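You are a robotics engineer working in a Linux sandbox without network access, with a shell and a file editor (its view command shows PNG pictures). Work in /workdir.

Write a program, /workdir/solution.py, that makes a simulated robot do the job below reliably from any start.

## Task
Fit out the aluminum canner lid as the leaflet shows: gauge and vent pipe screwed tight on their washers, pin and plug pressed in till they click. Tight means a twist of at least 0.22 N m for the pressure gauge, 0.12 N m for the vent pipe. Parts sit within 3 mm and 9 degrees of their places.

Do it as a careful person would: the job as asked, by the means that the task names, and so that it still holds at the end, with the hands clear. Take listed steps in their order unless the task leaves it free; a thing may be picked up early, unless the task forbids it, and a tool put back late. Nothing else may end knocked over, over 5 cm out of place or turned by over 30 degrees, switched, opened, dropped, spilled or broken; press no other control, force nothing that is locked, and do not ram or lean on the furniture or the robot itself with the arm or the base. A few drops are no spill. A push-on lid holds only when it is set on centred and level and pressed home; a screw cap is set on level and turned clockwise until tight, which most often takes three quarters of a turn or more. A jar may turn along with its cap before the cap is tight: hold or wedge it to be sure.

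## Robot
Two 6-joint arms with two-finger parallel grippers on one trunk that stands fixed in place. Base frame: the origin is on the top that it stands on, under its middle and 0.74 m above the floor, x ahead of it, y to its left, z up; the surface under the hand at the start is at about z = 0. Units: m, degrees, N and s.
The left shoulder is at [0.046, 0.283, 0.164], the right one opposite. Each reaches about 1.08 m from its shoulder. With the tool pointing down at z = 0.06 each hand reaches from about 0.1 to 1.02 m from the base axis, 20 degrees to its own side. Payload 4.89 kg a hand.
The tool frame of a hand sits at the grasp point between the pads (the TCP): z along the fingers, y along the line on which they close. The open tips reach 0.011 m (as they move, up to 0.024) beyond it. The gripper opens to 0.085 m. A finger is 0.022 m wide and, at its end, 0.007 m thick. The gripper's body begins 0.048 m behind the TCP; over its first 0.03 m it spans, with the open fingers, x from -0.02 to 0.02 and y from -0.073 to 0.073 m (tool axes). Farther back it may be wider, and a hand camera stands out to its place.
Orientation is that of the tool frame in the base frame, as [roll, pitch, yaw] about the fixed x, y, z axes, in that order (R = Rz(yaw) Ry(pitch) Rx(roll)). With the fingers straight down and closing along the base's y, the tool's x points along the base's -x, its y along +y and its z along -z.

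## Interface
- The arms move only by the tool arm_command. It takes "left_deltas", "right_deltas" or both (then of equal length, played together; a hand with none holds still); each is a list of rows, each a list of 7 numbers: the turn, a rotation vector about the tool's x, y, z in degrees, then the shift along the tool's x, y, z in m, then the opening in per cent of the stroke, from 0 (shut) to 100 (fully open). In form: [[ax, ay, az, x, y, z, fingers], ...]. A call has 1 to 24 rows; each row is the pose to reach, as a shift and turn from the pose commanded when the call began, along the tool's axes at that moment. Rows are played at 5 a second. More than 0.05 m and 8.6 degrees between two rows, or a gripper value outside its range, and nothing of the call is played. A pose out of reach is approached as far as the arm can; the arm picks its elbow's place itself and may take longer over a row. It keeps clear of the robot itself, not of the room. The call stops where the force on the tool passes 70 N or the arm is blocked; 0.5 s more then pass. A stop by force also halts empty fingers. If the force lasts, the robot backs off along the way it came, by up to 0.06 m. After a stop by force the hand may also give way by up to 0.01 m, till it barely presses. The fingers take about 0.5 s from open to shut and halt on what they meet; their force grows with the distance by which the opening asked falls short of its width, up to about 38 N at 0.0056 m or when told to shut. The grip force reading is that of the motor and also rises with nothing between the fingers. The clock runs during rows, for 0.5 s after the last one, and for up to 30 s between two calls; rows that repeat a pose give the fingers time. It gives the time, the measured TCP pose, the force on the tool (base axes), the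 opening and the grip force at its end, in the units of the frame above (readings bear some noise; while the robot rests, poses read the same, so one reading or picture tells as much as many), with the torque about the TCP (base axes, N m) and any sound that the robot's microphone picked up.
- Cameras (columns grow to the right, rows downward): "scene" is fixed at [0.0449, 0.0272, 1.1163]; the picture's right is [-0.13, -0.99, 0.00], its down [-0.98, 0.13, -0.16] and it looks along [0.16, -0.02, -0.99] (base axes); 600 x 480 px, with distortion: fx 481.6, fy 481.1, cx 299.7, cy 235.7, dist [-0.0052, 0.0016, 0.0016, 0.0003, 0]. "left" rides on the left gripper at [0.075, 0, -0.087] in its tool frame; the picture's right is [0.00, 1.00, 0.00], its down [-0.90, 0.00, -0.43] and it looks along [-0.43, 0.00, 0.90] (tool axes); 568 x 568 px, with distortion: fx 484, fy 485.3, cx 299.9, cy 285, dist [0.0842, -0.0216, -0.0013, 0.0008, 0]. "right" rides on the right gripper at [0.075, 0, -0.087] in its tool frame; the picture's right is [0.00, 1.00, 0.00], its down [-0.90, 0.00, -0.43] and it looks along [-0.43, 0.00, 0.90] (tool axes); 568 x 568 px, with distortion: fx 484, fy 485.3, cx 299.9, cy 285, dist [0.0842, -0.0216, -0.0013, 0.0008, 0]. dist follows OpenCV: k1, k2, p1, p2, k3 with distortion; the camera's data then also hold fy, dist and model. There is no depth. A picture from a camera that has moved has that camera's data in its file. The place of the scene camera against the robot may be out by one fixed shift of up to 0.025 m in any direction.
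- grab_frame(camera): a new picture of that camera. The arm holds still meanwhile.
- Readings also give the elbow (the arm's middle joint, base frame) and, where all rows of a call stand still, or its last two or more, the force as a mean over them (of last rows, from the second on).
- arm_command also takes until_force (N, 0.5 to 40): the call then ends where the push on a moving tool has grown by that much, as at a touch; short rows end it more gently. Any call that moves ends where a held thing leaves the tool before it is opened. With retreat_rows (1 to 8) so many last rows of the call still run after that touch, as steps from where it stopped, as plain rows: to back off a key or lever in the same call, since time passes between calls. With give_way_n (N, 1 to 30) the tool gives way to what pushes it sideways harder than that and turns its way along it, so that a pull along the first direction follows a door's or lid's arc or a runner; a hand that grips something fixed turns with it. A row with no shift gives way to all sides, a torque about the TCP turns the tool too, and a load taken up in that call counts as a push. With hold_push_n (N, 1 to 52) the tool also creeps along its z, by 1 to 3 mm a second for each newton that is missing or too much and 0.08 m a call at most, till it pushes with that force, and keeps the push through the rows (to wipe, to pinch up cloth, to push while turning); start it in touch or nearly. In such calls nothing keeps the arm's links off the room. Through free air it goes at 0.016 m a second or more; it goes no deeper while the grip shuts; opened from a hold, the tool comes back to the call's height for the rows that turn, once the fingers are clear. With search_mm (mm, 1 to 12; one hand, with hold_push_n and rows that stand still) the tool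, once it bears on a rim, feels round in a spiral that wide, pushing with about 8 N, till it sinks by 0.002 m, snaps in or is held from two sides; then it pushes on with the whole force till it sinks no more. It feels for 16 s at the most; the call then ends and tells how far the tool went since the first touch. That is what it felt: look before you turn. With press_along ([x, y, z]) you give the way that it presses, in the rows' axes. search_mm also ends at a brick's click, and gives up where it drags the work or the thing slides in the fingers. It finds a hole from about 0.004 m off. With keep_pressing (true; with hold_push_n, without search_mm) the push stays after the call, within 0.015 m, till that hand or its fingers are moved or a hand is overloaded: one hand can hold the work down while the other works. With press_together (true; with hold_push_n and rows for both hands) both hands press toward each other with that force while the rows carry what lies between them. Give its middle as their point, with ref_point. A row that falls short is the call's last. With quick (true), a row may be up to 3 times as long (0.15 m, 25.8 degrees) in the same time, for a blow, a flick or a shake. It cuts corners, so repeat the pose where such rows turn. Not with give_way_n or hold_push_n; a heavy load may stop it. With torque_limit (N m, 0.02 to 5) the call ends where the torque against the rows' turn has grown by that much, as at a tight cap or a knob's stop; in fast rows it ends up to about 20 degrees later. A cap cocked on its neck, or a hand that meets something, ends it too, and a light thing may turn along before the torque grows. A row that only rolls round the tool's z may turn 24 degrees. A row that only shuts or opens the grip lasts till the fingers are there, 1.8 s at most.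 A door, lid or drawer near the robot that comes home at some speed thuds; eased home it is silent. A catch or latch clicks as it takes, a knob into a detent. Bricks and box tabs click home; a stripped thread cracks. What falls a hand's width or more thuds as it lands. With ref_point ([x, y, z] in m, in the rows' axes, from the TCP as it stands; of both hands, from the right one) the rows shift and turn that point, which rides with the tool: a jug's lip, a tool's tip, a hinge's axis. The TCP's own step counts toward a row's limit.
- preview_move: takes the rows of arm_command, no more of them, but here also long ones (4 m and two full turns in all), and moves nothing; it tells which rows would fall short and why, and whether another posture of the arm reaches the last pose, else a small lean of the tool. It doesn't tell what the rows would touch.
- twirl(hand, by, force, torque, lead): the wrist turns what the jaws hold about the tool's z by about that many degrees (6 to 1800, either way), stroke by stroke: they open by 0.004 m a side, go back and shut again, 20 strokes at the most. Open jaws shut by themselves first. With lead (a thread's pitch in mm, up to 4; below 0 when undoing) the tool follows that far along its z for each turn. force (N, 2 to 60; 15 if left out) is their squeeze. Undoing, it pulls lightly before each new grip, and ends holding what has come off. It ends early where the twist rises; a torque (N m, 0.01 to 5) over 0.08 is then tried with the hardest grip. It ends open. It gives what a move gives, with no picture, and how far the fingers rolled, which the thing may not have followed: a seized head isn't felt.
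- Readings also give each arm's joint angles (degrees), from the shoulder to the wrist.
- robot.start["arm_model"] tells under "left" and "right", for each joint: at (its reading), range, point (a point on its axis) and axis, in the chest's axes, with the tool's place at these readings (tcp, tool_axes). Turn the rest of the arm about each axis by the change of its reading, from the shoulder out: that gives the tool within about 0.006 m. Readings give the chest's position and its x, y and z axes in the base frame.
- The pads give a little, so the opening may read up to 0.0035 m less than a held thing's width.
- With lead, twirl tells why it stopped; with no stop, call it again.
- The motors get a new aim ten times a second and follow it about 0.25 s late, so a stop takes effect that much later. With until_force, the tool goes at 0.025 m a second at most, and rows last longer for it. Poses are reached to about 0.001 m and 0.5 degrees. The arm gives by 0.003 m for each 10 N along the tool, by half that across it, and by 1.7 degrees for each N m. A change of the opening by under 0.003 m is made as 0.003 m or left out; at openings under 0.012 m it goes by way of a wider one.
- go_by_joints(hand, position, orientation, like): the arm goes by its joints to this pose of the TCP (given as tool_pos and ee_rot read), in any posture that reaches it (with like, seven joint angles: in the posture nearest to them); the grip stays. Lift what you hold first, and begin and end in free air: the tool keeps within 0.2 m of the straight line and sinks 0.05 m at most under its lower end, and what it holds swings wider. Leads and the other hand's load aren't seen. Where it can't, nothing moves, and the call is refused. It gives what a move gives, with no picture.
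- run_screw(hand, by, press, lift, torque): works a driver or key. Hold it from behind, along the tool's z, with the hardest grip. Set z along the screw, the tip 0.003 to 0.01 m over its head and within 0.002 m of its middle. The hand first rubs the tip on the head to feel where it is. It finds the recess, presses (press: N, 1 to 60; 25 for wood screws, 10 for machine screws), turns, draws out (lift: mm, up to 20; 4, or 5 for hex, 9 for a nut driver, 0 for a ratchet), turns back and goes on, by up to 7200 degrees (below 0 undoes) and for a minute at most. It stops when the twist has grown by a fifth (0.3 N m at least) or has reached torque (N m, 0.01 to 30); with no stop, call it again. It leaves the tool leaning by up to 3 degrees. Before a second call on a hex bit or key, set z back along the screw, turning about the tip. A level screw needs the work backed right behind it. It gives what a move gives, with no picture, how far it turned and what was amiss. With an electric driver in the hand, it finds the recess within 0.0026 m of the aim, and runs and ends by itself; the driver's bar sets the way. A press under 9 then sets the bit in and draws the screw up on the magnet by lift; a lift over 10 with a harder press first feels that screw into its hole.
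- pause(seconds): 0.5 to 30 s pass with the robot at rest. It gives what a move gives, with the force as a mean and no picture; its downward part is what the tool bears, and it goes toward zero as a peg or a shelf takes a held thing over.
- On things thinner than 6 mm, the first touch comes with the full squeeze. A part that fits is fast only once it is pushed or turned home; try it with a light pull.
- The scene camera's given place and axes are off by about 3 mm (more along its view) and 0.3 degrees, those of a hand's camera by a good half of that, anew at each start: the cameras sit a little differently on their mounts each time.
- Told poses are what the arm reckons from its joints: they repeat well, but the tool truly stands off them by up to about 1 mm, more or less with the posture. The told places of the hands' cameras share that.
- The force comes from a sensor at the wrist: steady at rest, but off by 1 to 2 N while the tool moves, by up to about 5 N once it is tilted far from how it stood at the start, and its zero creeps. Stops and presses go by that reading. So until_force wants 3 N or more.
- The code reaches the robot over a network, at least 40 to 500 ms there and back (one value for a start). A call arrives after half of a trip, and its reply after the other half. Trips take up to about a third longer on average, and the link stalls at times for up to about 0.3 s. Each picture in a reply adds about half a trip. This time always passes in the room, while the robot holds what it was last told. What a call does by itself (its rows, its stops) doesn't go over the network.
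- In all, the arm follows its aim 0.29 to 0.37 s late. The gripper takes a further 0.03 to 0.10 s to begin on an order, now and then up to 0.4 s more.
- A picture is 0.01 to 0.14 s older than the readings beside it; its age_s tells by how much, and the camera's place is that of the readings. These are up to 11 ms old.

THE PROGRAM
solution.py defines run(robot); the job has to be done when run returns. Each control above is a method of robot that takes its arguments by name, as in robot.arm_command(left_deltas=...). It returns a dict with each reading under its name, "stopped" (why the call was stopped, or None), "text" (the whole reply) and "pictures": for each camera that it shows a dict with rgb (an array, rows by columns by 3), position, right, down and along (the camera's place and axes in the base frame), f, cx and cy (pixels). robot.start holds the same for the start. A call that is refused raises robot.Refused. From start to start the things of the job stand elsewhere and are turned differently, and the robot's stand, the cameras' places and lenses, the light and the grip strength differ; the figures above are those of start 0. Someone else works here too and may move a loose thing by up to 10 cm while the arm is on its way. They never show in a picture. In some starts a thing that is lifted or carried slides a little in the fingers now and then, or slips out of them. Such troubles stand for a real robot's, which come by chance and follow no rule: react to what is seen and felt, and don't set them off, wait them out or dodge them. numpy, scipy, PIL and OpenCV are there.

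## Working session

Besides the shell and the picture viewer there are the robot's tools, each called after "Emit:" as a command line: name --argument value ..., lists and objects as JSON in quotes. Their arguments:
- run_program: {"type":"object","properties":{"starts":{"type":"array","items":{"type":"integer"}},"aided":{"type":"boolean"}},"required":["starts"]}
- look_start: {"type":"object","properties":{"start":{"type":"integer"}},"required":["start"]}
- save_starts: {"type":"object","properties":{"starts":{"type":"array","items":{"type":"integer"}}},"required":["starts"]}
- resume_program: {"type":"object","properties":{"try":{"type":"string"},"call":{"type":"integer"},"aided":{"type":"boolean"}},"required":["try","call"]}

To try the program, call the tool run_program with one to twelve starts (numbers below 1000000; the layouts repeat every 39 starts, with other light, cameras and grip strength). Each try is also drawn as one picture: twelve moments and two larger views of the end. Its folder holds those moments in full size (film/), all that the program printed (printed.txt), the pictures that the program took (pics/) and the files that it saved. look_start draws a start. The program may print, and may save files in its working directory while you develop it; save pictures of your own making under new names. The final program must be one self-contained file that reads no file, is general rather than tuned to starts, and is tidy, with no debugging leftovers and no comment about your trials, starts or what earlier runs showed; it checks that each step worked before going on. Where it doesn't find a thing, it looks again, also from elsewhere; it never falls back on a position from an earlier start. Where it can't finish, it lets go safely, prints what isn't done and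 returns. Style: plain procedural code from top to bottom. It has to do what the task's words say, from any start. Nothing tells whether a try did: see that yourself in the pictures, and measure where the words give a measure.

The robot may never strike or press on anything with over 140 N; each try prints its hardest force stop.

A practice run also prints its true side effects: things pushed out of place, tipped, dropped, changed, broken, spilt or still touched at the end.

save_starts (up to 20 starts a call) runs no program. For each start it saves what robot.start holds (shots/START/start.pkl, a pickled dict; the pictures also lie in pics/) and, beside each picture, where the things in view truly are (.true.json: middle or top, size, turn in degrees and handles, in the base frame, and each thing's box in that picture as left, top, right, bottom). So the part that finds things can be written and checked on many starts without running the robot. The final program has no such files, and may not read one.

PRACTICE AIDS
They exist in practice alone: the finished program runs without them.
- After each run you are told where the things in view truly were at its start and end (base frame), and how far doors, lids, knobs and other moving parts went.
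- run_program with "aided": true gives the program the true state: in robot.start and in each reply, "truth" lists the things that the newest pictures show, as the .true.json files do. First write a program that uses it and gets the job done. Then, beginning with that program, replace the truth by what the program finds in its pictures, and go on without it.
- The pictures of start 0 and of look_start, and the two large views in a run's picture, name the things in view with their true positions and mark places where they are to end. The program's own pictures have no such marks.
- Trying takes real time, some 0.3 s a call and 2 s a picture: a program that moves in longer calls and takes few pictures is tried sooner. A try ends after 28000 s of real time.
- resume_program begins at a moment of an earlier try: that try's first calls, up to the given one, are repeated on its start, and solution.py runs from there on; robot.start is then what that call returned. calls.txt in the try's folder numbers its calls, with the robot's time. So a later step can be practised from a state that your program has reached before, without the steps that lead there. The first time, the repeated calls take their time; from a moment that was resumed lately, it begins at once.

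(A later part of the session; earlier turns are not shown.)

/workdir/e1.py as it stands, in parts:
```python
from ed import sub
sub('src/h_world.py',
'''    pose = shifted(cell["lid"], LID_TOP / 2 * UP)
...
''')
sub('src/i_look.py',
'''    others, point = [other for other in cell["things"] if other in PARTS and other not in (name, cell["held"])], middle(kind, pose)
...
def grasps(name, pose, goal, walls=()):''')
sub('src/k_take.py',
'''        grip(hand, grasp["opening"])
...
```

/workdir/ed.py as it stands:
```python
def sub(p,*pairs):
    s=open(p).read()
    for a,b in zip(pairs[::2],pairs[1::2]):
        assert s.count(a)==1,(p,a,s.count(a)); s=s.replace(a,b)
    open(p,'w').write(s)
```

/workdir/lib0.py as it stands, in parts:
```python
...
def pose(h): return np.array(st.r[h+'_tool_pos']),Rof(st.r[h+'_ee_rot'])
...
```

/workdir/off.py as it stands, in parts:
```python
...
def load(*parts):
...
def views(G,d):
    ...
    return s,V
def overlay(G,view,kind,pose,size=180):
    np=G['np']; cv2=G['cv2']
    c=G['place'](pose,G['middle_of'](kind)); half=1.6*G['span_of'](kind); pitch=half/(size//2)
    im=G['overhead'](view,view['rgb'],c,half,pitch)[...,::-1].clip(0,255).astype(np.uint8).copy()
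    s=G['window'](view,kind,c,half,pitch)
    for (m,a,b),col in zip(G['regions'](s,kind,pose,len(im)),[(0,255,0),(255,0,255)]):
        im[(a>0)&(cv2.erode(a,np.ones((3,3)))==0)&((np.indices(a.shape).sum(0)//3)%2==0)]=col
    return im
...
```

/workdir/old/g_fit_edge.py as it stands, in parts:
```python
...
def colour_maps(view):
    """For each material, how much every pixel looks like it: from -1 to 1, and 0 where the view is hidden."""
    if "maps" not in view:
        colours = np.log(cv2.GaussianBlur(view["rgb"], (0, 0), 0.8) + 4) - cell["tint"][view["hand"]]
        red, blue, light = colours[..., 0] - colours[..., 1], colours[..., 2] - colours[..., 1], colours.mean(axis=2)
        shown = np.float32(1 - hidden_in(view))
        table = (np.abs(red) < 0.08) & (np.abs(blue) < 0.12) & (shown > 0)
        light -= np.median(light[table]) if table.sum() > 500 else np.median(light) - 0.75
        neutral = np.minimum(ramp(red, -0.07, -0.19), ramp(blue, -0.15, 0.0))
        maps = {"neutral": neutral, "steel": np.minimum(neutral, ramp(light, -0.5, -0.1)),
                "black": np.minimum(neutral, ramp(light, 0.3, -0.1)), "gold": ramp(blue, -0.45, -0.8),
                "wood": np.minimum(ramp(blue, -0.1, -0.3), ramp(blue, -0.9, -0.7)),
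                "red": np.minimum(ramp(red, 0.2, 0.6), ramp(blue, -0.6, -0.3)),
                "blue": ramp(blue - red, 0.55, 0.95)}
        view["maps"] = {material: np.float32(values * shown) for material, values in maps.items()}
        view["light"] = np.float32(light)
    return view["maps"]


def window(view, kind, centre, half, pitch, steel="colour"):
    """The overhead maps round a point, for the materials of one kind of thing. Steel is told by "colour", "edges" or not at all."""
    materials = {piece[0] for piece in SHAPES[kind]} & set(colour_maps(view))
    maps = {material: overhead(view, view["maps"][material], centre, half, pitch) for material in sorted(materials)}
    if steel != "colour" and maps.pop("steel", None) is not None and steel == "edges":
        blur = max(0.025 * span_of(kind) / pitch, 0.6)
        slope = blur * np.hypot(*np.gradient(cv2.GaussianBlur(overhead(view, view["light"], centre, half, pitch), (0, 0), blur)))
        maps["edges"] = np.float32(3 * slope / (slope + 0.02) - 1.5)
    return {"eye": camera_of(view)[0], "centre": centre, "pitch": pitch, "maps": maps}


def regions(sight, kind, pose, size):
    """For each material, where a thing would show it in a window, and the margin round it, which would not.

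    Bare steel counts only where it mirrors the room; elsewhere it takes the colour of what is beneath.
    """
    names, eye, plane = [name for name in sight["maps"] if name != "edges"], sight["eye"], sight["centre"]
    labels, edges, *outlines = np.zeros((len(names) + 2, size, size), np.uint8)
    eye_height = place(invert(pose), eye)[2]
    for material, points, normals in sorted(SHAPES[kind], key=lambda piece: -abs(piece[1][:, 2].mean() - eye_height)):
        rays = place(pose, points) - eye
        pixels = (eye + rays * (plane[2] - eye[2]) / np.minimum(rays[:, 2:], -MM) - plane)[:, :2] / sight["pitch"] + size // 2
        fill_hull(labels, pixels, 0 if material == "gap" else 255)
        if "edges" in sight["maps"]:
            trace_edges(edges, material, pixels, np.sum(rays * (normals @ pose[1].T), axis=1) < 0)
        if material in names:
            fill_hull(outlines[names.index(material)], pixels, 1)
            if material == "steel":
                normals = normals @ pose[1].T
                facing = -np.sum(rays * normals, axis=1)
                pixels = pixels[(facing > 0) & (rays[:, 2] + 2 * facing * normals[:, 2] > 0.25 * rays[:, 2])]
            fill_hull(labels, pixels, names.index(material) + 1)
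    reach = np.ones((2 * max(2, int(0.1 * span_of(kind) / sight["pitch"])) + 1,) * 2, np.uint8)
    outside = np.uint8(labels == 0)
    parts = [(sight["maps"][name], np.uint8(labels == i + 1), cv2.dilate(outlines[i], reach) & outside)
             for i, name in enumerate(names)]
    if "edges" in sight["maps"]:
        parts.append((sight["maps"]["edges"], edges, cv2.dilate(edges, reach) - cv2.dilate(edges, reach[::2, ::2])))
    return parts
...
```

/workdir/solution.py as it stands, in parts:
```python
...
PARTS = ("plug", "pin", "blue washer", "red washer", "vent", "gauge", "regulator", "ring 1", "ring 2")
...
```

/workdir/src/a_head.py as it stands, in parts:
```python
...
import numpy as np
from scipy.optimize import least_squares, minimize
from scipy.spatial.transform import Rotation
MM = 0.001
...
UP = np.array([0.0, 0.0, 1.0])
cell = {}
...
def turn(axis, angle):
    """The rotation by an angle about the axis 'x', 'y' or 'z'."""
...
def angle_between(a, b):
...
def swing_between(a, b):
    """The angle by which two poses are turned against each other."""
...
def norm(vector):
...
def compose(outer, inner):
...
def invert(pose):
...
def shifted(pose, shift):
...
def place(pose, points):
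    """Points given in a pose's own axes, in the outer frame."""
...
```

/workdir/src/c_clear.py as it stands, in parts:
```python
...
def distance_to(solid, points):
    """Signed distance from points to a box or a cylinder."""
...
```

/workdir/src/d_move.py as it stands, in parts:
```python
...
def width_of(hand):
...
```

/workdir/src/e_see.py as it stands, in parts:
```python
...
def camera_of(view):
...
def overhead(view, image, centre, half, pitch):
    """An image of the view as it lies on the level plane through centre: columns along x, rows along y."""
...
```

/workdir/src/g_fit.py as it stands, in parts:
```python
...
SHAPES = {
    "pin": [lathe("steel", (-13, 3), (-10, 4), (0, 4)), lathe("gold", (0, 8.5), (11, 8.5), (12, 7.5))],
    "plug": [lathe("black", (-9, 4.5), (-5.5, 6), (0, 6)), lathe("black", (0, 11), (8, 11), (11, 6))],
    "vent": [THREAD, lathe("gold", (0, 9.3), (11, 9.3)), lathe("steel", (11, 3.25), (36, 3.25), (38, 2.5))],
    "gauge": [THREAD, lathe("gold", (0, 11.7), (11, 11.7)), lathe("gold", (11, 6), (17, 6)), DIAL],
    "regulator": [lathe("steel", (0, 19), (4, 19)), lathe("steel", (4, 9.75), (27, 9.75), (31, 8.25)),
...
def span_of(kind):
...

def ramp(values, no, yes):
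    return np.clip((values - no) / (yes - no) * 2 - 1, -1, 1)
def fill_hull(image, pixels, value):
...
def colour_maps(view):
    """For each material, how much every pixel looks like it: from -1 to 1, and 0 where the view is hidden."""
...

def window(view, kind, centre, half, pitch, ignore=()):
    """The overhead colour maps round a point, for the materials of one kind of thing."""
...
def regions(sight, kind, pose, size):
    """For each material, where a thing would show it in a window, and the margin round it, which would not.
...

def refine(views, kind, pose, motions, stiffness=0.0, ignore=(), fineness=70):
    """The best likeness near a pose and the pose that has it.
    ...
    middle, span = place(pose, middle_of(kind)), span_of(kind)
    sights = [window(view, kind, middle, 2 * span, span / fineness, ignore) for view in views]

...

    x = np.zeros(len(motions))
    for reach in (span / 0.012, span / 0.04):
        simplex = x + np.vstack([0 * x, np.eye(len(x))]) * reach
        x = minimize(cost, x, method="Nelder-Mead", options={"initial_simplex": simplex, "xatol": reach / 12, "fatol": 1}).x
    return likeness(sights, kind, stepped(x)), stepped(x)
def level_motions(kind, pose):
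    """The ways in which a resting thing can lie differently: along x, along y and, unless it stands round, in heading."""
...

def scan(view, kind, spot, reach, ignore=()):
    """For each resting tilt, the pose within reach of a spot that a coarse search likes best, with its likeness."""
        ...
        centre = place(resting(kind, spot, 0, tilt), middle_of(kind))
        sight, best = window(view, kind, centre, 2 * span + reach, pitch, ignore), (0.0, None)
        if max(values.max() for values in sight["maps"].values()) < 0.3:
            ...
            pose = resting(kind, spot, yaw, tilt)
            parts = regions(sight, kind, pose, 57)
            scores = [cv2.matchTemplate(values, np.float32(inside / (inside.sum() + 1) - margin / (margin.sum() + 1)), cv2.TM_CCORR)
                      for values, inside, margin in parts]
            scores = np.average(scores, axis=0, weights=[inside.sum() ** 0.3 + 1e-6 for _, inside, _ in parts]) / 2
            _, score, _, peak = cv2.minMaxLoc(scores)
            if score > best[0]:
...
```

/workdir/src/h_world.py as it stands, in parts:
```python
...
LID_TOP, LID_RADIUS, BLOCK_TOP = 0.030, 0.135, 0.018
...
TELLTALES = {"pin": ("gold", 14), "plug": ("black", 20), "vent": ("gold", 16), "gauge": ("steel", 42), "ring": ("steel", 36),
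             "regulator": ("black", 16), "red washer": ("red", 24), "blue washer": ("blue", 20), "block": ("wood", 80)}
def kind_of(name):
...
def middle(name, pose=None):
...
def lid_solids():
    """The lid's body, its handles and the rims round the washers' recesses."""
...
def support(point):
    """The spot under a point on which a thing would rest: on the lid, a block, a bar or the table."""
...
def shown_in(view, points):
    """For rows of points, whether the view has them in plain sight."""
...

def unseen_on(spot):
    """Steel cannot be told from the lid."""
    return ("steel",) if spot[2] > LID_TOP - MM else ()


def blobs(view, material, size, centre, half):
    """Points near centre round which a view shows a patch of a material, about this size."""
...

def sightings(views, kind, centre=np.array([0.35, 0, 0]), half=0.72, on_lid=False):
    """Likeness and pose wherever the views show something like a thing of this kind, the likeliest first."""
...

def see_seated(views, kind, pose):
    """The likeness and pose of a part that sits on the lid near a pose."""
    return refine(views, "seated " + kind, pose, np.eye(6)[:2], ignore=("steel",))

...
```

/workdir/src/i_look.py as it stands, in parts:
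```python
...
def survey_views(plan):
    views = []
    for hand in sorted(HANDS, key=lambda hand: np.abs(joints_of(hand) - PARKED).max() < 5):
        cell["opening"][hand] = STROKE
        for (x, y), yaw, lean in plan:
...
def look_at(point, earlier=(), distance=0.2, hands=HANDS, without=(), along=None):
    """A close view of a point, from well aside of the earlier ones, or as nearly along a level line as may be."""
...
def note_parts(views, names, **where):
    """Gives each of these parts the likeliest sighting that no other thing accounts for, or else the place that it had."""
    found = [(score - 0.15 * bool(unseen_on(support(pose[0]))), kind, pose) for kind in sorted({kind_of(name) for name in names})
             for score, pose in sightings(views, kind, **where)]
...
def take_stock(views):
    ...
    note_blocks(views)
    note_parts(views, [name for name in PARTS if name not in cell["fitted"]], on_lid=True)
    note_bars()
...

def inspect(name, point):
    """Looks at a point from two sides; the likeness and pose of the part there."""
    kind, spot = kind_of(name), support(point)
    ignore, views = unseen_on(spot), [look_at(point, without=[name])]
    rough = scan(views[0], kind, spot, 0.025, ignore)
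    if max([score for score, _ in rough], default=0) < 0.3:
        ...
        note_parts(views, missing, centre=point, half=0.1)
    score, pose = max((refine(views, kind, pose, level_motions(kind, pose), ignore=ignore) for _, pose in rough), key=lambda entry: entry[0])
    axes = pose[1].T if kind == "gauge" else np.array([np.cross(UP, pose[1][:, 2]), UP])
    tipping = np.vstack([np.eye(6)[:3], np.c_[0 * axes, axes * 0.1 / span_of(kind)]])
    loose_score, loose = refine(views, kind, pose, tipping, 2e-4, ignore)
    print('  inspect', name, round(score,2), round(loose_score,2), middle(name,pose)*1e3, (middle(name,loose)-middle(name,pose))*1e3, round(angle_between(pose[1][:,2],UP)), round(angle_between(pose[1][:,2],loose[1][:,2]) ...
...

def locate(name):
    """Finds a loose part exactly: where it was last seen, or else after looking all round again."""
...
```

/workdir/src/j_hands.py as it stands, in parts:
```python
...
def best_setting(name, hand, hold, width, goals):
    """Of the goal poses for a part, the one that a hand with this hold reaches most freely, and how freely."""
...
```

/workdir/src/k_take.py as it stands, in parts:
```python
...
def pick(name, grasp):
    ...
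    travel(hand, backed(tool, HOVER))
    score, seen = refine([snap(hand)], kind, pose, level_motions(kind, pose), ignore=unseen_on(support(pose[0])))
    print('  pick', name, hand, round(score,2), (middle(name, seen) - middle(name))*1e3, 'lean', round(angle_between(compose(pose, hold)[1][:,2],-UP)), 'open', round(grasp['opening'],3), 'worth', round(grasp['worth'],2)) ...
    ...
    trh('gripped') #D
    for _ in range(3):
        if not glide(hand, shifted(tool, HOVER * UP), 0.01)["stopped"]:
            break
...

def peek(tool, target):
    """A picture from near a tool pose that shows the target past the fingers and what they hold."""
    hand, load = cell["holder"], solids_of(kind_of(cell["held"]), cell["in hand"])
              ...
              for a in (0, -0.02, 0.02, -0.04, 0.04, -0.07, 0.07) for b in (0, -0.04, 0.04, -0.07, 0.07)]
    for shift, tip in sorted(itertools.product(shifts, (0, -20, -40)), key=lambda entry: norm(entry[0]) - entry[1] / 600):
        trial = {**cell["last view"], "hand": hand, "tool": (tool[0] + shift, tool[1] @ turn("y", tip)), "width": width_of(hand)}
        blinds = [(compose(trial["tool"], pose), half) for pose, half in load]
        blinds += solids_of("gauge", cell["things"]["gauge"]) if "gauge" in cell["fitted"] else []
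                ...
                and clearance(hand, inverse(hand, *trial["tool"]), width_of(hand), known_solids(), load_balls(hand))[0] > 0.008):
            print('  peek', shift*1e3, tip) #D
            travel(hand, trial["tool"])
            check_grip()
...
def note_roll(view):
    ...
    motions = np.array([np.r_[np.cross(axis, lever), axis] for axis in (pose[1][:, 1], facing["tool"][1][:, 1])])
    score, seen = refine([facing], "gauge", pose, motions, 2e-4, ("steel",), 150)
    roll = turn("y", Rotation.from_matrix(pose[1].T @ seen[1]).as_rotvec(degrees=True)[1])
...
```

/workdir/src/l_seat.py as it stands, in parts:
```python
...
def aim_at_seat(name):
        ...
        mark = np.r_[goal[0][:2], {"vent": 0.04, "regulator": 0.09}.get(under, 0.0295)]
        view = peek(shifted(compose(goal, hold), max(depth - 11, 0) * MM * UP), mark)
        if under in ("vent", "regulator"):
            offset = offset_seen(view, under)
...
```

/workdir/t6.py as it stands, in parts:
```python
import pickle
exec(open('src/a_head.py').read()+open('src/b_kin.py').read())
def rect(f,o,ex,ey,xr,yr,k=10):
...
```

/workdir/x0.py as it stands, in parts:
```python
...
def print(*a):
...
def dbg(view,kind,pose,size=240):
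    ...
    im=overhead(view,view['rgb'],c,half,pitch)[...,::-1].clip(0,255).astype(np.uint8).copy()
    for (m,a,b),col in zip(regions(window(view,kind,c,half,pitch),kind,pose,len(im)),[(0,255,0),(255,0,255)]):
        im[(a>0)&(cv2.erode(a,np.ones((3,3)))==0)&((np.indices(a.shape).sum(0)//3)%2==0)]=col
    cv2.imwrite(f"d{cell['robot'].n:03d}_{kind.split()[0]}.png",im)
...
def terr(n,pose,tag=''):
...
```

View /workdir/v/a.png

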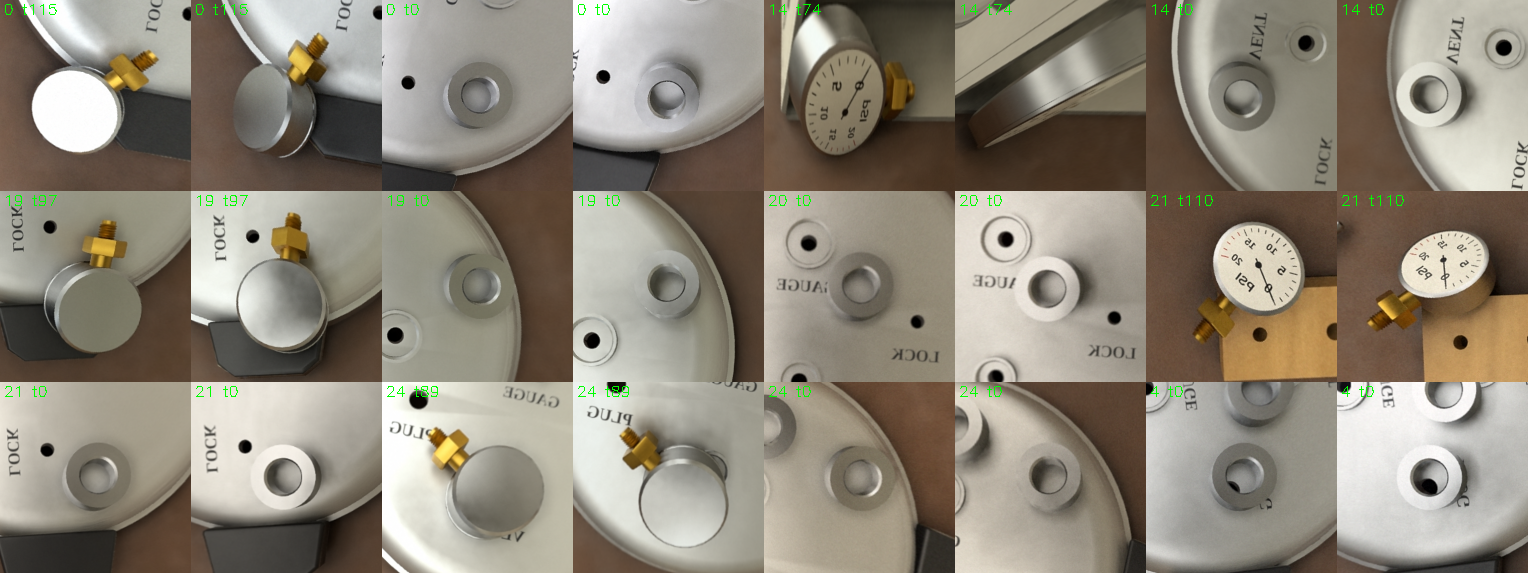

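```bash
cd /workdir && cp old/g_fit_edge.py src/g_fit.py && cat > e2.py <<'E'
from ed import sub
sub('src/k_take.py',
'''def peek(tool, target):
    """A picture from near a tool pose that shows the target past the fingers and what they hold."""''',
'''def peek(tool, target, earlier=()):
    """A steep view from near a tool pose, aside of earlier ones, that shows the target past the fingers and their load."""''',
'''    for shift, tip in sorted(itertools.product(shifts, (0, -20, -40)), key=lambda entry: norm(entry[0]) - entry[1] / 600):
        trial = {**cell["last view"], "hand": hand, "tool": (tool[0] + shift, tool[1] @ turn("y", tip)), "width": width_of(hand)}
''','''    trials = []
    for shift, tip in itertools.product(shifts, (0, -20, 20, -40, 40)):
        trial = {**cell["last view"], "hand": hand, "tool": (tool[0] + shift, tool[1] @ turn("y", tip)), "width": width_of(hand)}
        eye = camera_of(trial)[0]
        repeats = sum(norm(eye - camera_of(view)[0]) < 0.04 for view in earlier)
        trials.append((norm(shift) + abs(tip) / 600 + max(angle_between(eye - target, UP) - 38, 0) / 120 + repeats, trial))
    for _, trial in sorted(trials, key=lambda entry: entry[0]):
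''',
'''            print('  peek', shift*1e3, tip) #D
''','''            print('  peek', (trial['tool'][0]-tool[0])*1e3, round(swing_between(trial['tool'],tool)), 'steep', round(angle_between(camera_of(trial)[0]-target,UP))) #D
''',
'''level_motions(kind, pose), ignore=unseen_on(support(pose[0])))''','''level_motions(kind, pose), steel=steel_cue(middle(name)))''',
'''motions, 2e-4, ("steel",), 150)''','''motions, 2e-4, None, 150)''')
sub('src/l_seat.py',
'''    for _ in range(3):
        ease, goal = best_setting(''','''    views = []
    for _ in range(3):
        ease, goal = best_setting(''',
'''        view = peek(shifted(compose(goal, hold), max(depth - 11, 0) * MM * UP), mark)
''','''        view = peek(shifted(compose(goal, hold), max(depth - 11, 0) * MM * UP), mark, views)
        views.append(view)
''')
sub('src/g_fit.py',
'''stiffness=0.0, ignore=(), fineness=70''','''stiffness=0.0, steel="colour", fineness=70''',
'''span / fineness, ignore)''','''span / fineness, steel)''',
'''def scan(view, kind, spot, reach, ignore=()):''','''def scan(view, kind, spot, reach, steel="colour"):''',
'''2 * span + reach, pitch, ignore)''','''2 * span + reach, pitch, steel)''',
'''            trace_edges(edges, material, pixels, np.sum(rays * (normals @ pose[1].T), axis=1) < 0)
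''','''            fill_hull(edges, pixels, 0)
            for end in (np.s_[:48], np.s_[-48:]) if material in ("steel", "gap") else ():
                if rays[end][0] @ pose[1] @ normals[end][0] < 0:
                    cv2.polylines(edges, [cv2.convexHull(np.int32(pixels[end] * 16))], True, 1, shift=4)
            if material == "steel" and SILHOUETTE: #D
                cv2.polylines(edges, [cv2.convexHull(np.int32(pixels * 16))], True, 1, shift=4) #D
''',
'''def ramp(''','''SILHOUETTE=False #D
def ramp(''')
sub('src/h_world.py',
'''def unseen_on(spot):
    """Steel cannot be told from the lid."""
    return ("steel",) if spot[2] > LID_TOP - MM else ()
''','''def steel_cue(point):
    """On the lid and right beside it, steel is told by its edges, not by its colour."""
    return "edges" if any(distance_to(solid, point * [1, 1, 0]) < 0.015 for solid in lid_solids()[:2]) else "colour"
''',
'''np.eye(6)[:2], ignore=("steel",))''','''np.eye(6)[:2], steel=None)''')
E
python e2.py; python - <<'E'
import pickle,numpy as np
C=pickle.load(open('/workdir/dcases.pkl','rb'))
for c in C:
    t=c['truth']; print(c['run'],c['kind'],np.round(np.array(t['centre'])*1e3),t['tilt'],t['yaw'],np.round(np.array(t['foot_top_z'])*1e3),'r',round(np.linalg.norm((c['state']['lid'][0]-t['centre'])[:2])*1e3))
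E
```

```text
033_start0 gauge [235.  36.  29.] 115 -125.0 [-6. 65.] r 145
033_start0 ring [337.  -6.  35.] 0 -91.0 [30. 40.] r 86
033_start0 ring [354. -98.  37.] 5 -45.0 [29. 44.] r 44
033_start0 regulator [ 213. -281.   13.] 104 -116.0 [-19.  45.] r 217
033_start14 gauge [598.  82.  22.] 74 151.0 [-16.  60.] r 274
033_start14 ring [265. -22.  35.] 0 51.0 [30. 40.] r 94
033_start14 ring [413. -12.  36.] 3 63.0 [30. 42.] r 66
033_start14 regulator [311. -99.  54.] 0 -73.0 [30. 77.] r 69
033_start19 gauge [385.  40.  41.] 97 -172.0 [23. 59.] r 114
033_start19 ring [ 453. -107.   35.] 0 -90.0 [30. 40.] r 99
033_start19 ring [ 453. -107.   35.] 0 -90.0 [30. 40.] r 99
033_start19 regulator [338.  -7.  43.] 103 -66.0 [17. 68.] r 68
033_start20 ring [ 326. -130.   35.] 0 -80.0 [30. 40.] r 37
033_start21 gauge [263.  72.  27.] 110 -140.0 [-7. 61.] r 252
033_start21 ring [ 429. -224.   35.] 0 -157.0 [30. 40.] r 88
033_start21 ring [406. -60.  35.] 0 41.0 [30. 40.] r 99
033_start24 gauge [266.   4.  43.] 89 136.0 [29. 57.] r 59
033_start24 ring [ 326. -122.   35.] 0 119.0 [30. 40.] r 84
033_start24 ring [386. -90.  35.] 0 61.0 [30. 40.] r 96
033_start24 regulator [230. -40.  54.] 0 -88.0 [30. 77.] r 74
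033_start4 ring [353.  41.  36.] 4 123.0 [30. 43.] r 31
033_start4 ring [343.  95.  35.] 0 -30.0 [30. 40.] r 68
033_start4 regulator [326.  11.  44.] 105 -13.0 [15. 72.] r 18
```

```bash
cd /workdir && cat > e3.py <<'E'
from ed import sub
import re
s=open('src/h_world.py').read()
a=s.index('def sightings('); b=s.index('def see_seated(')
s=s[:a]+'''def leads(view, kind, centre, half):
    """Points at which a view may show a thing. On the lid a gauge gives itself away by its brass, and a ring not at all."""
    material, size = TELLTALES[kind]
    points = list(blobs(view, material, size * MM, centre, half))
    if material == "steel":
        points = [point for point in points if support(point)[2] < LID_TOP]
    if kind == "gauge":
        points += list(blobs(view, "gold", 20 * MM, centre, half))
    if kind == "ring":
        grid = cell["lid"][0] + [(x, y, LID_TOP) for x, y in itertools.product((-0.09, -0.03, 0.03, 0.09), repeat=2)]
        points += list(grid[shown_in(view, grid) & (np.abs(grid - centre).max(axis=1) < half)])
    return points


def sightings(views, kind, centre=np.array([0.35, 0, 0]), half=0.72):
    """Likeness and pose wherever the views show something like a thing of this kind, the likeliest first."""
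    rough, reach = [], 0.06 if kind == "ring" else 0.012 + 0.6 * span_of(kind)
    for view in views:
        for point in leads(view, kind, np.r_[centre[:2], 0.02], half):
            spot, steel = support(point) * [1, 1, kind != "block"], steel_cue(point)
            if "washer" in kind and spot[2] == BLOCK_TOP and "bar 1" not in cell["things"]:
                spot[2] += 0.008
            if spot[2] > 0 or distance_to(lid_solids()[1], point) > 0:
                rough += [(*entry, view, steel) for entry in scan(view, kind, spot, 0.035 if spot[2] == LID_TOP else reach, steel)]
    found = []
    for score, pose, view, steel in sorted(rough, key=lambda entry: -entry[0]):
        if score > 0.25 and len(found) < 10 and sum(norm(middle(kind, pose) - middle(kind, other)) < 0.025 for _, other in found) < 2:
            found.append(refine([view], kind, pose, level_motions(kind, pose), steel=steel, fineness=35))
    return sorted(found, key=lambda entry: -entry[0])


'''+s[b:]
open('src/h_world.py','w').write(s)
sub('src/i_look.py','''score - 0.15 * bool(unseen_on(support(pose[0])))''','''score - 0.15 * (steel_cue(pose[0]) == "edges")''',
''' if name not in cell["fitted"]], on_lid=True)''',''' if name not in cell["fitted"]])''',
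'''    ignore, views = unseen_on(spot), [look_at(point, without=[name])]
    rough = scan(views[0], kind, spot, 0.025, ignore)''','''    steel, views = steel_cue(point), [look_at(point, without=[name])]
    rough = scan(views[0], kind, spot, 0.025, steel)''',
'''level_motions(kind, pose), ignore=ignore)''','''level_motions(kind, pose), steel=steel)''','''2e-4, ignore)''','''2e-4, steel)''')
E
python e3.py; cat > t37.py <<'E'
import off,numpy as np,cv2,pickle,sys,time
G=off.load(); globals().update({k:v for k,v in G.items() if not k.startswith('__')})
C=pickle.load(open('dcases.pkl','rb'))
for c in C:
    cell.update(copy.deepcopy(c['state'])); t=c['truth']; kind=c['kind']; T=np.array(t['centre'])
    if kind not in sys.argv[1]: continue
    line=f"{c['run'][9:]:3} {kind[:5]:5} t{t['tilt']:3}"
    for sil in (False,True):
        G['SILHOUETTE']=sil
        point=T+[0.006,-0.005,0]; spot=support(point); steel=steel_cue(point); V=c['views']
        rough=scan(V[0],kind,spot,0.025,steel)
        if not rough: line+=' none'; continue
        sc,pose=max((refine(V,kind,p,level_motions(kind,p),steel=steel) for _,p in rough),key=lambda e:e[0])
        far=[s for dx in (-1,1) for s,p in scan(V[0],kind,support(cell['lid'][0]+[0.05*dx,0,0]),0.03,steel) if norm(middle(kind,p)-T)>0.02]
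        line+=f" | {steel[0]} rough {max(s for s,_ in rough):.2f} far {max(far,default=0):.2f} fit {sc:.2f} e {norm(middle(kind,pose)-T)*1e3:4.1f} t{angle_between(pose[1][:,2],UP):3.0f}"
    print(line)
E
python t37.py ring,gauge,regulator
```

```text
0   gauge t115 | e rough 0.47 far 0.20 fit 0.21 e 23.4 t 90 | e rough 0.49 far 0.20 fit 0.23 e 18.0 t 90
0   ring  t  0 | e rough 0.43 far 0.18 fit 0.38 e  0.7 t  0 | e rough 0.44 far 0.20 fit 0.40 e  0.7 t  0
0   ring  t  5 | e rough 0.35 far 0.12 fit 0.31 e  2.0 t  0 | e rough 0.36 far 0.17 fit 0.34 e  2.0 t  0
0   regul t104 | c rough 0.62 far 0.00 fit 0.76 e  1.5 t103 | c rough 0.62 far 0.00 fit 0.76 e  1.5 t103
14  gauge t 74 | c rough 0.49 far 0.08 fit 0.37 e 11.2 t 90 | c rough 0.49 far 0.08 fit 0.37 e 11.2 t 90
14  ring  t  0 | e rough 0.39 far 0.22 fit 0.43 e  0.3 t  0 | e rough 0.40 far 0.22 fit 0.43 e  0.3 t  0
14  ring  t  3 | e rough 0.34 far 0.15 fit 0.34 e  1.1 t  0 | e rough 0.36 far 0.17 fit 0.35 e  1.1 t  0
14  regul t  0 | e rough 0.58 far 0.39 fit 0.68 e  0.5 t  0 | e rough 0.54 far 0.32 fit 0.65 e  0.6 t  0
19  gauge t 97 | e rough 0.65 far 0.43 fit 0.50 e  1.7 t 90 | e rough 0.44 far 0.26 fit 0.51 e  1.9 t 90
19  ring  t  0 | e rough 0.33 far 0.17 fit 0.35 e  0.4 t  0 | e rough 0.34 far 0.16 fit 0.37 e  0.6 t  0
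19  ring  t  0 | e rough 0.35 far 0.14 fit 0.44 e  1.1 t  0 | e rough 0.35 far 0.21 fit 0.48 e  1.0 t  0
19  regul t103 | e rough 0.53 far 0.30 fit 0.58 e  3.8 t103 | e rough 0.49 far 0.33 fit 0.51 e  3.4 t103
20  ring  t  0 | e rough 0.35 far 0.17 fit 0.40 e  0.8 t  0 | e rough 0.32 far 0.17 fit 0.38 e  0.8 t  0
21  gauge t110 | c rough 0.75 far 0.00 fit 0.44 e 16.0 t 90 | c rough 0.75 far 0.00 fit 0.44 e 16.0 t 90
21  ring  t  0 | e rough 0.40 far 0.13 fit 0.50 e  0.2 t  0 | e rough 0.36 far 0.16 fit 0.48 e  0.2 t  0
21  ring  t  0 | e rough 0.49 far 0.16 fit 0.49 e  0.1 t  0 | e rough 0.48 far 0.17 fit 0.51 e  0.2 t  0
24  gauge t 89 | e rough 0.58 far 0.55 fit 0.54 e  1.4 t 90 | e rough 0.39 far 0.28 fit 0.53 e  1.5 t 90
24  ring  t  0 | e rough 0.38 far 0.14 fit 0.40 e  0.8 t  0 | e rough 0.39 far 0.18 fit 0.41 e  0.7 t  0
24  ring  t  0 | e rough 0.35 far 0.11 fit 0.36 e  0.4 t  0 | e rough 0.36 far 0.24 fit 0.38 e  0.4 t  0
24  regul t  0 | e rough 0.52 far 0.63 fit 0.60 e  0.5 t  0 | e rough 0.51 far 0.39 fit 0.59 e  0.5 t  0
4   ring  t  4 | e rough 0.21 far 0.15 fit 0.33 e  1.2 t  0 | e rough 0.20 far 0.16 fit 0.30 e  1.1 t  0
4   ring  t  0 | e rough 0.46 far 0.28 fit 0.48 e  0.4 t  0 | e rough 0.47 far 0.25 fit 0.48 e  0.4 t  0
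4   regul t105 | e rough 0.48 far 0.73 fit 0.54 e  3.8 t103 | e rough 0.46 far 0.43 fit 0.51 e  2.8 t103
```

```bash
cd /workdir && cat > e4.py <<'E'
from ed import sub
s=open('src/g_fit.py').read()
a=s.index('def window('); b=s.index('def refine(')
s=s[:a]+'''def edges_in(image, blur):
    """The slope of an image over one blur, and its direction as the cosine and sine of twice its angle."""
    smooth = cv2.GaussianBlur(np.float32(image), (0, 0), blur)
    slope, angle = cv2.cartToPolar(cv2.Sobel(smooth, -1, 1, 0), cv2.Sobel(smooth, -1, 0, 1))
    return slope[..., None] * blur / 8, np.dstack([np.cos(2 * angle), np.sin(2 * angle)])


def window(view, kind, centre, half, pitch, steel="colour"):
    """The overhead maps round a point for one kind of thing. Steel is told by "colour", by "edges" or not at all."""
    materials = {piece[0] for piece in SHAPES[kind]} & set(colour_maps(view))
    maps = {material: overhead(view, view["maps"][material], centre, half, pitch) for material in sorted(materials)}
    if steel != "colour" and maps.pop("steel", None) is not None and steel == "edges":
        slope, bearing = edges_in(overhead(view, view["light"], centre, half, pitch), max(BLUR * span_of(kind) / pitch, 0.6))
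        maps["edges"] = GAIN * bearing * slope / (slope + SOFT) * overhead(view, view["shown"], centre, half, pitch)[..., None]
    return {"eye": camera_of(view)[0], "centre": centre, "pitch": pitch, "maps": maps}


BLUR,GAIN,SOFT,CAP=0.025,1.0,0.004,3 #D
def stencils(sight, kind, pose, size):
    """For each map of a window: the stencil that a thing at this pose fits best, and the weight of that map.

    A material shows inside its outline and not in a margin round it. The colour of bare steel counts only where
    it mirrors the room; elsewhere it takes the colour of what is beneath.
    """
    names, eye, plane = [name for name in sight["maps"] if name != "edges"], sight["eye"], sight["centre"]
    labels, faces, *outlines = np.zeros((len(names) + 2, size, size), np.uint8)
    eye_height = place(invert(pose), eye)[2]
    for material, points, normals in sorted(SHAPES[kind], key=lambda piece: -abs(piece[1][:, 2].mean() - eye_height)):
        rays = place(pose, points) - eye
        pixels = (eye + rays * (plane[2] - eye[2]) / np.minimum(rays[:, 2:], -MM) - plane)[:, :2] / sight["pitch"] + size // 2
        fill_hull(labels, pixels, 0 if material == "gap" else 255)
        fill_hull(faces, pixels, int(material == "steel"))
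        if material in names:
            fill_hull(outlines[names.index(material)], pixels, 1)
        if material == "steel":
            normals = normals @ pose[1].T
            facing = -np.sum(rays * normals, axis=1)
            for end in (np.s_[:48], np.s_[-48:]):
                fill_hull(faces, pixels[end][facing[end] > 0], CAP)
            pixels = pixels[(facing > 0) & (rays[:, 2] + 2 * facing * normals[:, 2] > 0.25 * rays[:, 2])]
        if material in names:
            fill_hull(labels, pixels, names.index(material) + 1)
    reach = np.ones((2 * max(2, int(0.1 * span_of(kind) / sight["pitch"])) + 1,) * 2, np.uint8)
    found = []
    for i, name in enumerate(names):
        inside, margin = np.float32(labels == i + 1), np.float32(cv2.dilate(outlines[i], reach) & (labels == 0))
        found.append((sight["maps"][name], (inside / (inside.sum() + 1) - margin / (margin.sum() + 1)) / 2, inside.sum() ** 0.3 + 1e-6))
    if "edges" in sight["maps"]:
        slope, bearing = edges_in(faces, 0.5)
        found.append((sight["maps"]["edges"], bearing * slope / (slope.sum() + 1), np.count_nonzero(faces) ** 0.3 + 1e-6))
    return found


def likeness(sights, kind, pose):
    """How well windows agree with a thing at a pose: 1 at best, about 0 for none."""
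    total = 0.0
    for sight in sights:
        parts = stencils(sight, kind, pose, len(next(iter(sight["maps"].values()))))
        total += np.average([np.vdot(values, stencil) for values, stencil, _ in parts], weights=[part[2] for part in parts])
    return float(total / len(sights))


'''+s[b:]
open('src/g_fit.py','w').write(s)
sub('src/g_fit.py','''            parts = regions(sight, kind, pose, 57)
            scores = [cv2.matchTemplate(values, np.float32(inside / (inside.sum() + 1) - margin / (margin.sum() + 1)), cv2.TM_CCORR)
                      for values, inside, margin in parts]
            scores = np.average(scores, axis=0, weights=[inside.sum() ** 0.3 + 1e-6 for _, inside, _ in parts]) / 2
''','''            parts = stencils(sight, kind, pose, 57)
            scores = [cv2.matchTemplate(values, stencil, cv2.TM_CCORR) for values, stencil, _ in parts]
            scores = np.average(scores, axis=0, weights=[part[2] for part in parts])
''','''SILHOUETTE=False #D
''','','''        view["light"] = np.float32(light)
''','''        view["light"], view["shown"] = np.float32(light), shown
''')
sub('x0.py','for (m,a,b),col in zip(regions(','for (m,a,b),col in zip(stencils(','        im[(a>0)&(cv2.erode(a,','        a=np.uint8(a>0) if a.ndim==2 else np.uint8(np.abs(a).sum(2)>np.abs(a).max()/4)\n        im[(a>0)&(cv2.erode(a,')
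sub('off.py',"def overlay(G,view,kind,pose,size=180):","def overlay(G,view,kind,pose,size=180,steel='colour'):","s=G['window'](view,kind,c,half,pitch)","s=G['window'](view,kind,c,half,pitch,steel)","G['regions']","G['stencils']",'        im[(a>0)&(cv2.erode(a,','        a=np.uint8(a>0) if a.ndim==2 else np.uint8(np.abs(a).sum(2)>np.abs(a).max()/4)\n        im[(a>0)&(cv2.erode(a,')
E
python e4.py; sed -i "s/for sil in (False,True):/for sil in eval(sys.argv[2]):/; s/G\['SILHOUETTE'\]=sil/G['BLUR'],G['GAIN'],G['SOFT'],G['CAP']=sil/" t37.py; time python t37.py ring,gauge,regulator "[(0.025,1,0.004,3),(0.025,1,0.0015,5),(0.015,1,0.004,5)]"
```

```text
0   gauge t115 | e rough 0.64 far 0.11 fit 0.40 e 17.9 t 90 | e rough 0.66 far 0.11 fit 0.45 e 18.3 t 90 | e rough 0.65 far 0.11 fit 0.37 e 18.0 t 90
0   ring  t  0 | e rough 0.68 far 0.41 fit 0.66 e  0.9 t  0 | e rough 0.73 far 0.51 fit 0.70 e  0.9 t  0 | e rough 0.68 far 0.42 fit 0.65 e  0.8 t  0
0   ring  t  5 | e rough 0.64 far 0.29 fit 0.66 e  2.1 t  0 | e rough 0.68 far 0.32 fit 0.71 e  2.1 t  0 | e rough 0.64 far 0.29 fit 0.64 e  2.1 t  0
0   regul t104 | c rough 0.62 far 0.00 fit 0.76 e  1.5 t103 | c rough 0.62 far 0.00 fit 0.76 e  1.5 t103 | c rough 0.62 far 0.00 fit 0.76 e  1.5 t103
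14  gauge t 74 | c rough 0.49 far 0.08 fit 0.37 e 11.2 t 90 | c rough 0.49 far 0.08 fit 0.37 e 11.2 t 90 | c rough 0.49 far 0.08 fit 0.37 e 11.2 t 90
14  ring  t  0 | e rough 0.64 far 0.27 fit 0.75 e  0.1 t  0 | e rough 0.66 far 0.33 fit 0.78 e  0.1 t  0 | e rough 0.63 far 0.28 fit 0.74 e  0.2 t  0
14  ring  t  3 | e rough 0.58 far 0.16 fit 0.64 e  1.2 t  0 | e rough 0.64 far 0.20 fit 0.69 e  1.2 t  0 | e rough 0.59 far 0.16 fit 0.62 e  1.1 t  0
14  regul t  0 | e rough 0.68 far 0.32 fit 0.75 e  0.8 t  0 | e rough 0.68 far 0.34 fit 0.75 e  0.8 t  0 | e rough 0.67 far 0.33 fit 0.73 e  0.6 t  0
19  gauge t 97 | e rough 0.39 far 0.17 fit 0.60 e  1.2 t 90 | e rough 0.40 far 0.19 fit 0.62 e  1.6 t 90 | e rough 0.39 far 0.18 fit 0.60 e  1.3 t 90
19  ring  t  0 | e rough 0.54 far 0.27 fit 0.62 e  0.4 t  0 | e rough 0.58 far 0.30 fit 0.32 e  7.6 t  0 | e rough 0.53 far 0.27 fit 0.62 e  0.4 t  0
19  ring  t  0 | e rough 0.56 far 0.25 fit 0.71 e  1.0 t  0 | e rough 0.59 far 0.28 fit 0.75 e  0.8 t  0 | e rough 0.55 far 0.26 fit 0.69 e  1.0 t  0
19  regul t103 | e rough 0.51 far 0.29 fit 0.75 e  1.2 t103 | e rough 0.52 far 0.36 fit 0.77 e  1.2 t103 | e rough 0.51 far 0.31 fit 0.74 e  1.2 t103
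20  ring  t  0 | e rough 0.61 far 0.20 fit 0.71 e  0.5 t  0 | e rough 0.66 far 0.27 fit 0.76 e  0.4 t  0 | e rough 0.62 far 0.21 fit 0.70 e  0.7 t  0
21  gauge t110 | c rough 0.75 far 0.00 fit 0.44 e 16.0 t 90 | c rough 0.75 far 0.00 fit 0.44 e 16.0 t 90 | c rough 0.75 far 0.00 fit 0.44 e 16.0 t 90
21  ring  t  0 | e rough 0.61 far 0.34 fit 0.75 e  0.2 t  0 | e rough 0.64 far 0.40 fit 0.79 e  0.2 t  0 | e rough 0.60 far 0.34 fit 0.74 e  0.1 t  0
21  ring  t  0 | e rough 0.68 far 0.34 fit 0.75 e  0.3 t  0 | e rough 0.73 far 0.41 fit 0.79 e  0.3 t  0 | e rough 0.68 far 0.35 fit 0.74 e  0.1 t  0
24  gauge t 89 | e rough 0.55 far 0.33 fit 0.67 e  1.5 t 90 | e rough 0.58 far 0.41 fit 0.70 e  1.5 t 90 | e rough 0.57 far 0.35 fit 0.68 e  1.4 t 90
24  ring  t  0 | e rough 0.64 far 0.16 fit 0.72 e  0.4 t  0 | e rough 0.67 far 0.22 fit 0.76 e  0.5 t  0 | e rough 0.64 far 0.17 fit 0.70 e  0.4 t  0
24  ring  t  0 | e rough 0.52 far 0.21 fit 0.63 e  0.6 t  0 | e rough 0.57 far 0.24 fit 0.31 e  8.3 t  0 | e rough 0.52 far 0.21 fit 0.62 e  0.6 t  0
24  regul t  0 | e rough 0.51 far 0.33 fit 0.62 e  0.5 t  0 | e rough 0.52 far 0.23 fit 0.62 e  0.5 t  0 | e rough 0.50 far 0.33 fit 0.63 e  0.6 t  0
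4   ring  t  4 | e rough 0.46 far 0.38 fit 0.61 e  1.2 t  0 | e rough 0.50 far 0.40 fit 0.68 e  1.1 t  0 | e rough 0.47 far 0.38 fit 0.62 e  1.1 t  0
4   ring  t  0 | e rough 0.63 far 0.51 fit 0.70 e  0.4 t  0 | e rough 0.66 far 0.54 fit 0.74 e  0.4 t  0 | e rough 0.62 far 0.50 fit 0.69 e  0.3 t  0
4   regul t105 | e rough 0.48 far 0.43 fit 0.35 e 21.1 t103 | e rough 0.58 far 0.49 fit 0.40 e 21.0 t103 | e rough 0.52 far 0.46 fit 0.34 e 20.4 t103
real	0m24.217s
user	0m40.407s
sys	0m1.117s
```

```bash
cd /workdir && cat > e5.py <<'E'
from ed import sub
sub('src/g_fit.py','BLUR,GAIN,SOFT,CAP=0.025,1.0,0.004,3 #D\n','','max(BLUR * span_of','max(0.025 * span_of','GAIN * bearing * slope / (slope + SOFT)','1.15 * bearing * slope / (slope + 0.003)','> 0], CAP)','> 0], 3)',
'''steel="colour", fineness=70):
    """The best likeness near a pose and the pose that has it.
''','''steel="colour", fineness=70, widely=False):
    """The best likeness near a pose, or widely round it, and the pose that has it.
''',
'''    x = np.zeros(len(motions))
''','''    x = np.zeros(len(motions))
    if widely:
        x = differential_evolution(cost, [(-450 * span, 450 * span)] * len(x), "randtobest1bin", 45, 10, seed=0, polish=False, x0=x).x
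''')
sub('src/a_head.py','import least_squares, minimize','import differential_evolution, least_squares, minimize')
s=open('src/i_look.py').read()
a=s.index('def inspect('); b=s.index('def locate(')
s=s[:a]+'''def tipping_motions(kind, pose):
    """Shifts along all three axes, and the turns that change a thing's looks."""
    axes = pose[1].T if kind == "gauge" else np.array([np.cross(UP, pose[1][:, 2]), UP])
    axes = np.eye(3)[:2] if norm(axes[0]) < 0.1 else axes
    return np.vstack([np.eye(6)[:3], np.c_[0 * axes, axes * 0.1 / span_of(kind)]])


def measure(views, kind, point):
    """The likeness and pose of a thing near a point: at rest on what is under it, or else leaning on something."""
    steel = steel_cue(point)
    rough = [pose for view in views for _, pose in scan(view, kind, support(point), 0.025, steel)]
    fits = sorted((refine(views, kind, pose, level_motions(kind, pose), steel=steel) for pose in rough), key=lambda entry: -entry[0])
    score, pose = fits[0]
    leaning = [refine(views, kind, pose, tipping_motions(kind, pose), 2e-4, steel)]
    if leaning[0][0] < 0.7 and "washer" not in kind:
        for _, start in fits[:2]:
            _, start = refine(views, kind, start, tipping_motions(kind, start), 2e-5, steel, 30, widely=True)
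            leaning.append(refine(views, kind, start, tipping_motions(kind, start), 2e-4, steel))
    best = max(leaning, key=lambda entry: entry[0])
    print('  inspect', kind, round(score,2), round(best[0],2), middle(kind,pose)*1e3, (middle(kind,best[1])-middle(kind,pose))*1e3, round(angle_between(pose[1][:,2],UP)), round(angle_between(pose[1][:,2],best[1][1][:,2]),1), steel) #D
    return best if best[0] > score + 0.05 and "washer" not in kind else (score, pose)


def inspect(name, point):
    """Looks at a point from two sides; the likeness and pose of the part there."""
    kind, views = kind_of(name), [look_at(point, without=[name])]
    if max([score for score, _ in scan(views[0], kind, support(point), 0.025, steel_cue(point))], default=0) < 0.3:
        return 0.0, None
    views.append(look_at(point, views, without=[name]))
    missing = [other for other in PARTS if other not in cell["things"]]
    if missing:
        note_parts(views, missing, centre=point, half=0.1)
    score, pose = measure(views, kind, point)
    terr(name,pose) #D
    bars = [bar for other, bar in cell["things"].items() if kind_of(other) == "bar" and norm(bar[0] - pose[0]) < 0.025]
    return score, (pose[0], bars[0][1]) if bars and "washer" in kind else pose


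'''+s[b:]
open('src/i_look.py','w').write(s)
E
python e5.py; cat > t37.py <<'E'
import off,numpy as np,cv2,pickle,sys,time
G=off.load(); globals().update({k:v for k,v in G.items() if not k.startswith('__')})
G['print']=lambda *a:None
C=pickle.load(open('dcases.pkl','rb')); ims=[]
for c in C:
    cell.update(copy.deepcopy(c['state'])); t=c['truth']; kind=c['kind']; T=np.array(t['centre'])
    if kind not in sys.argv[1]: continue
    t0=time.time(); point=T+[0.006,-0.005,0]; V=c['views']
    sc,pose=measure(V,kind,point)
    print(f"{c['run'][9:]:3} {kind[:5]:5} t{t['tilt']:3} {steel_cue(point)[0]} fit {sc:.2f} e {norm(middle(kind,pose)-T)*1e3:4.1f} t{angle_between(pose[1][:,2],UP):3.0f} {time.time()-t0:.0f}s")
    if kind!='ring': ims+=[off.overlay(G,v,kind,pose,steel=steel_cue(point)) for v in V]
if ims: ims+=[0*ims[0]]*(-len(ims)%8); cv2.imwrite('v/a.png',np.vstack([np.hstack(ims[i:i+8]) for i in range(0,len(ims),8)]))
E
python t37.py ring,gauge,regulator
```

```text
Traceback (most recent call last):
  File "/workdir/t37.py", line 9, in <module>
    sc,pose=measure(V,kind,point)
            ~~~~~~~^^^^^^^^^^^^^^
  File "<string>", line 1164, in measure
  File "<string>", line 774, in refine
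ValueError: Please select a valid mutation strategy
```

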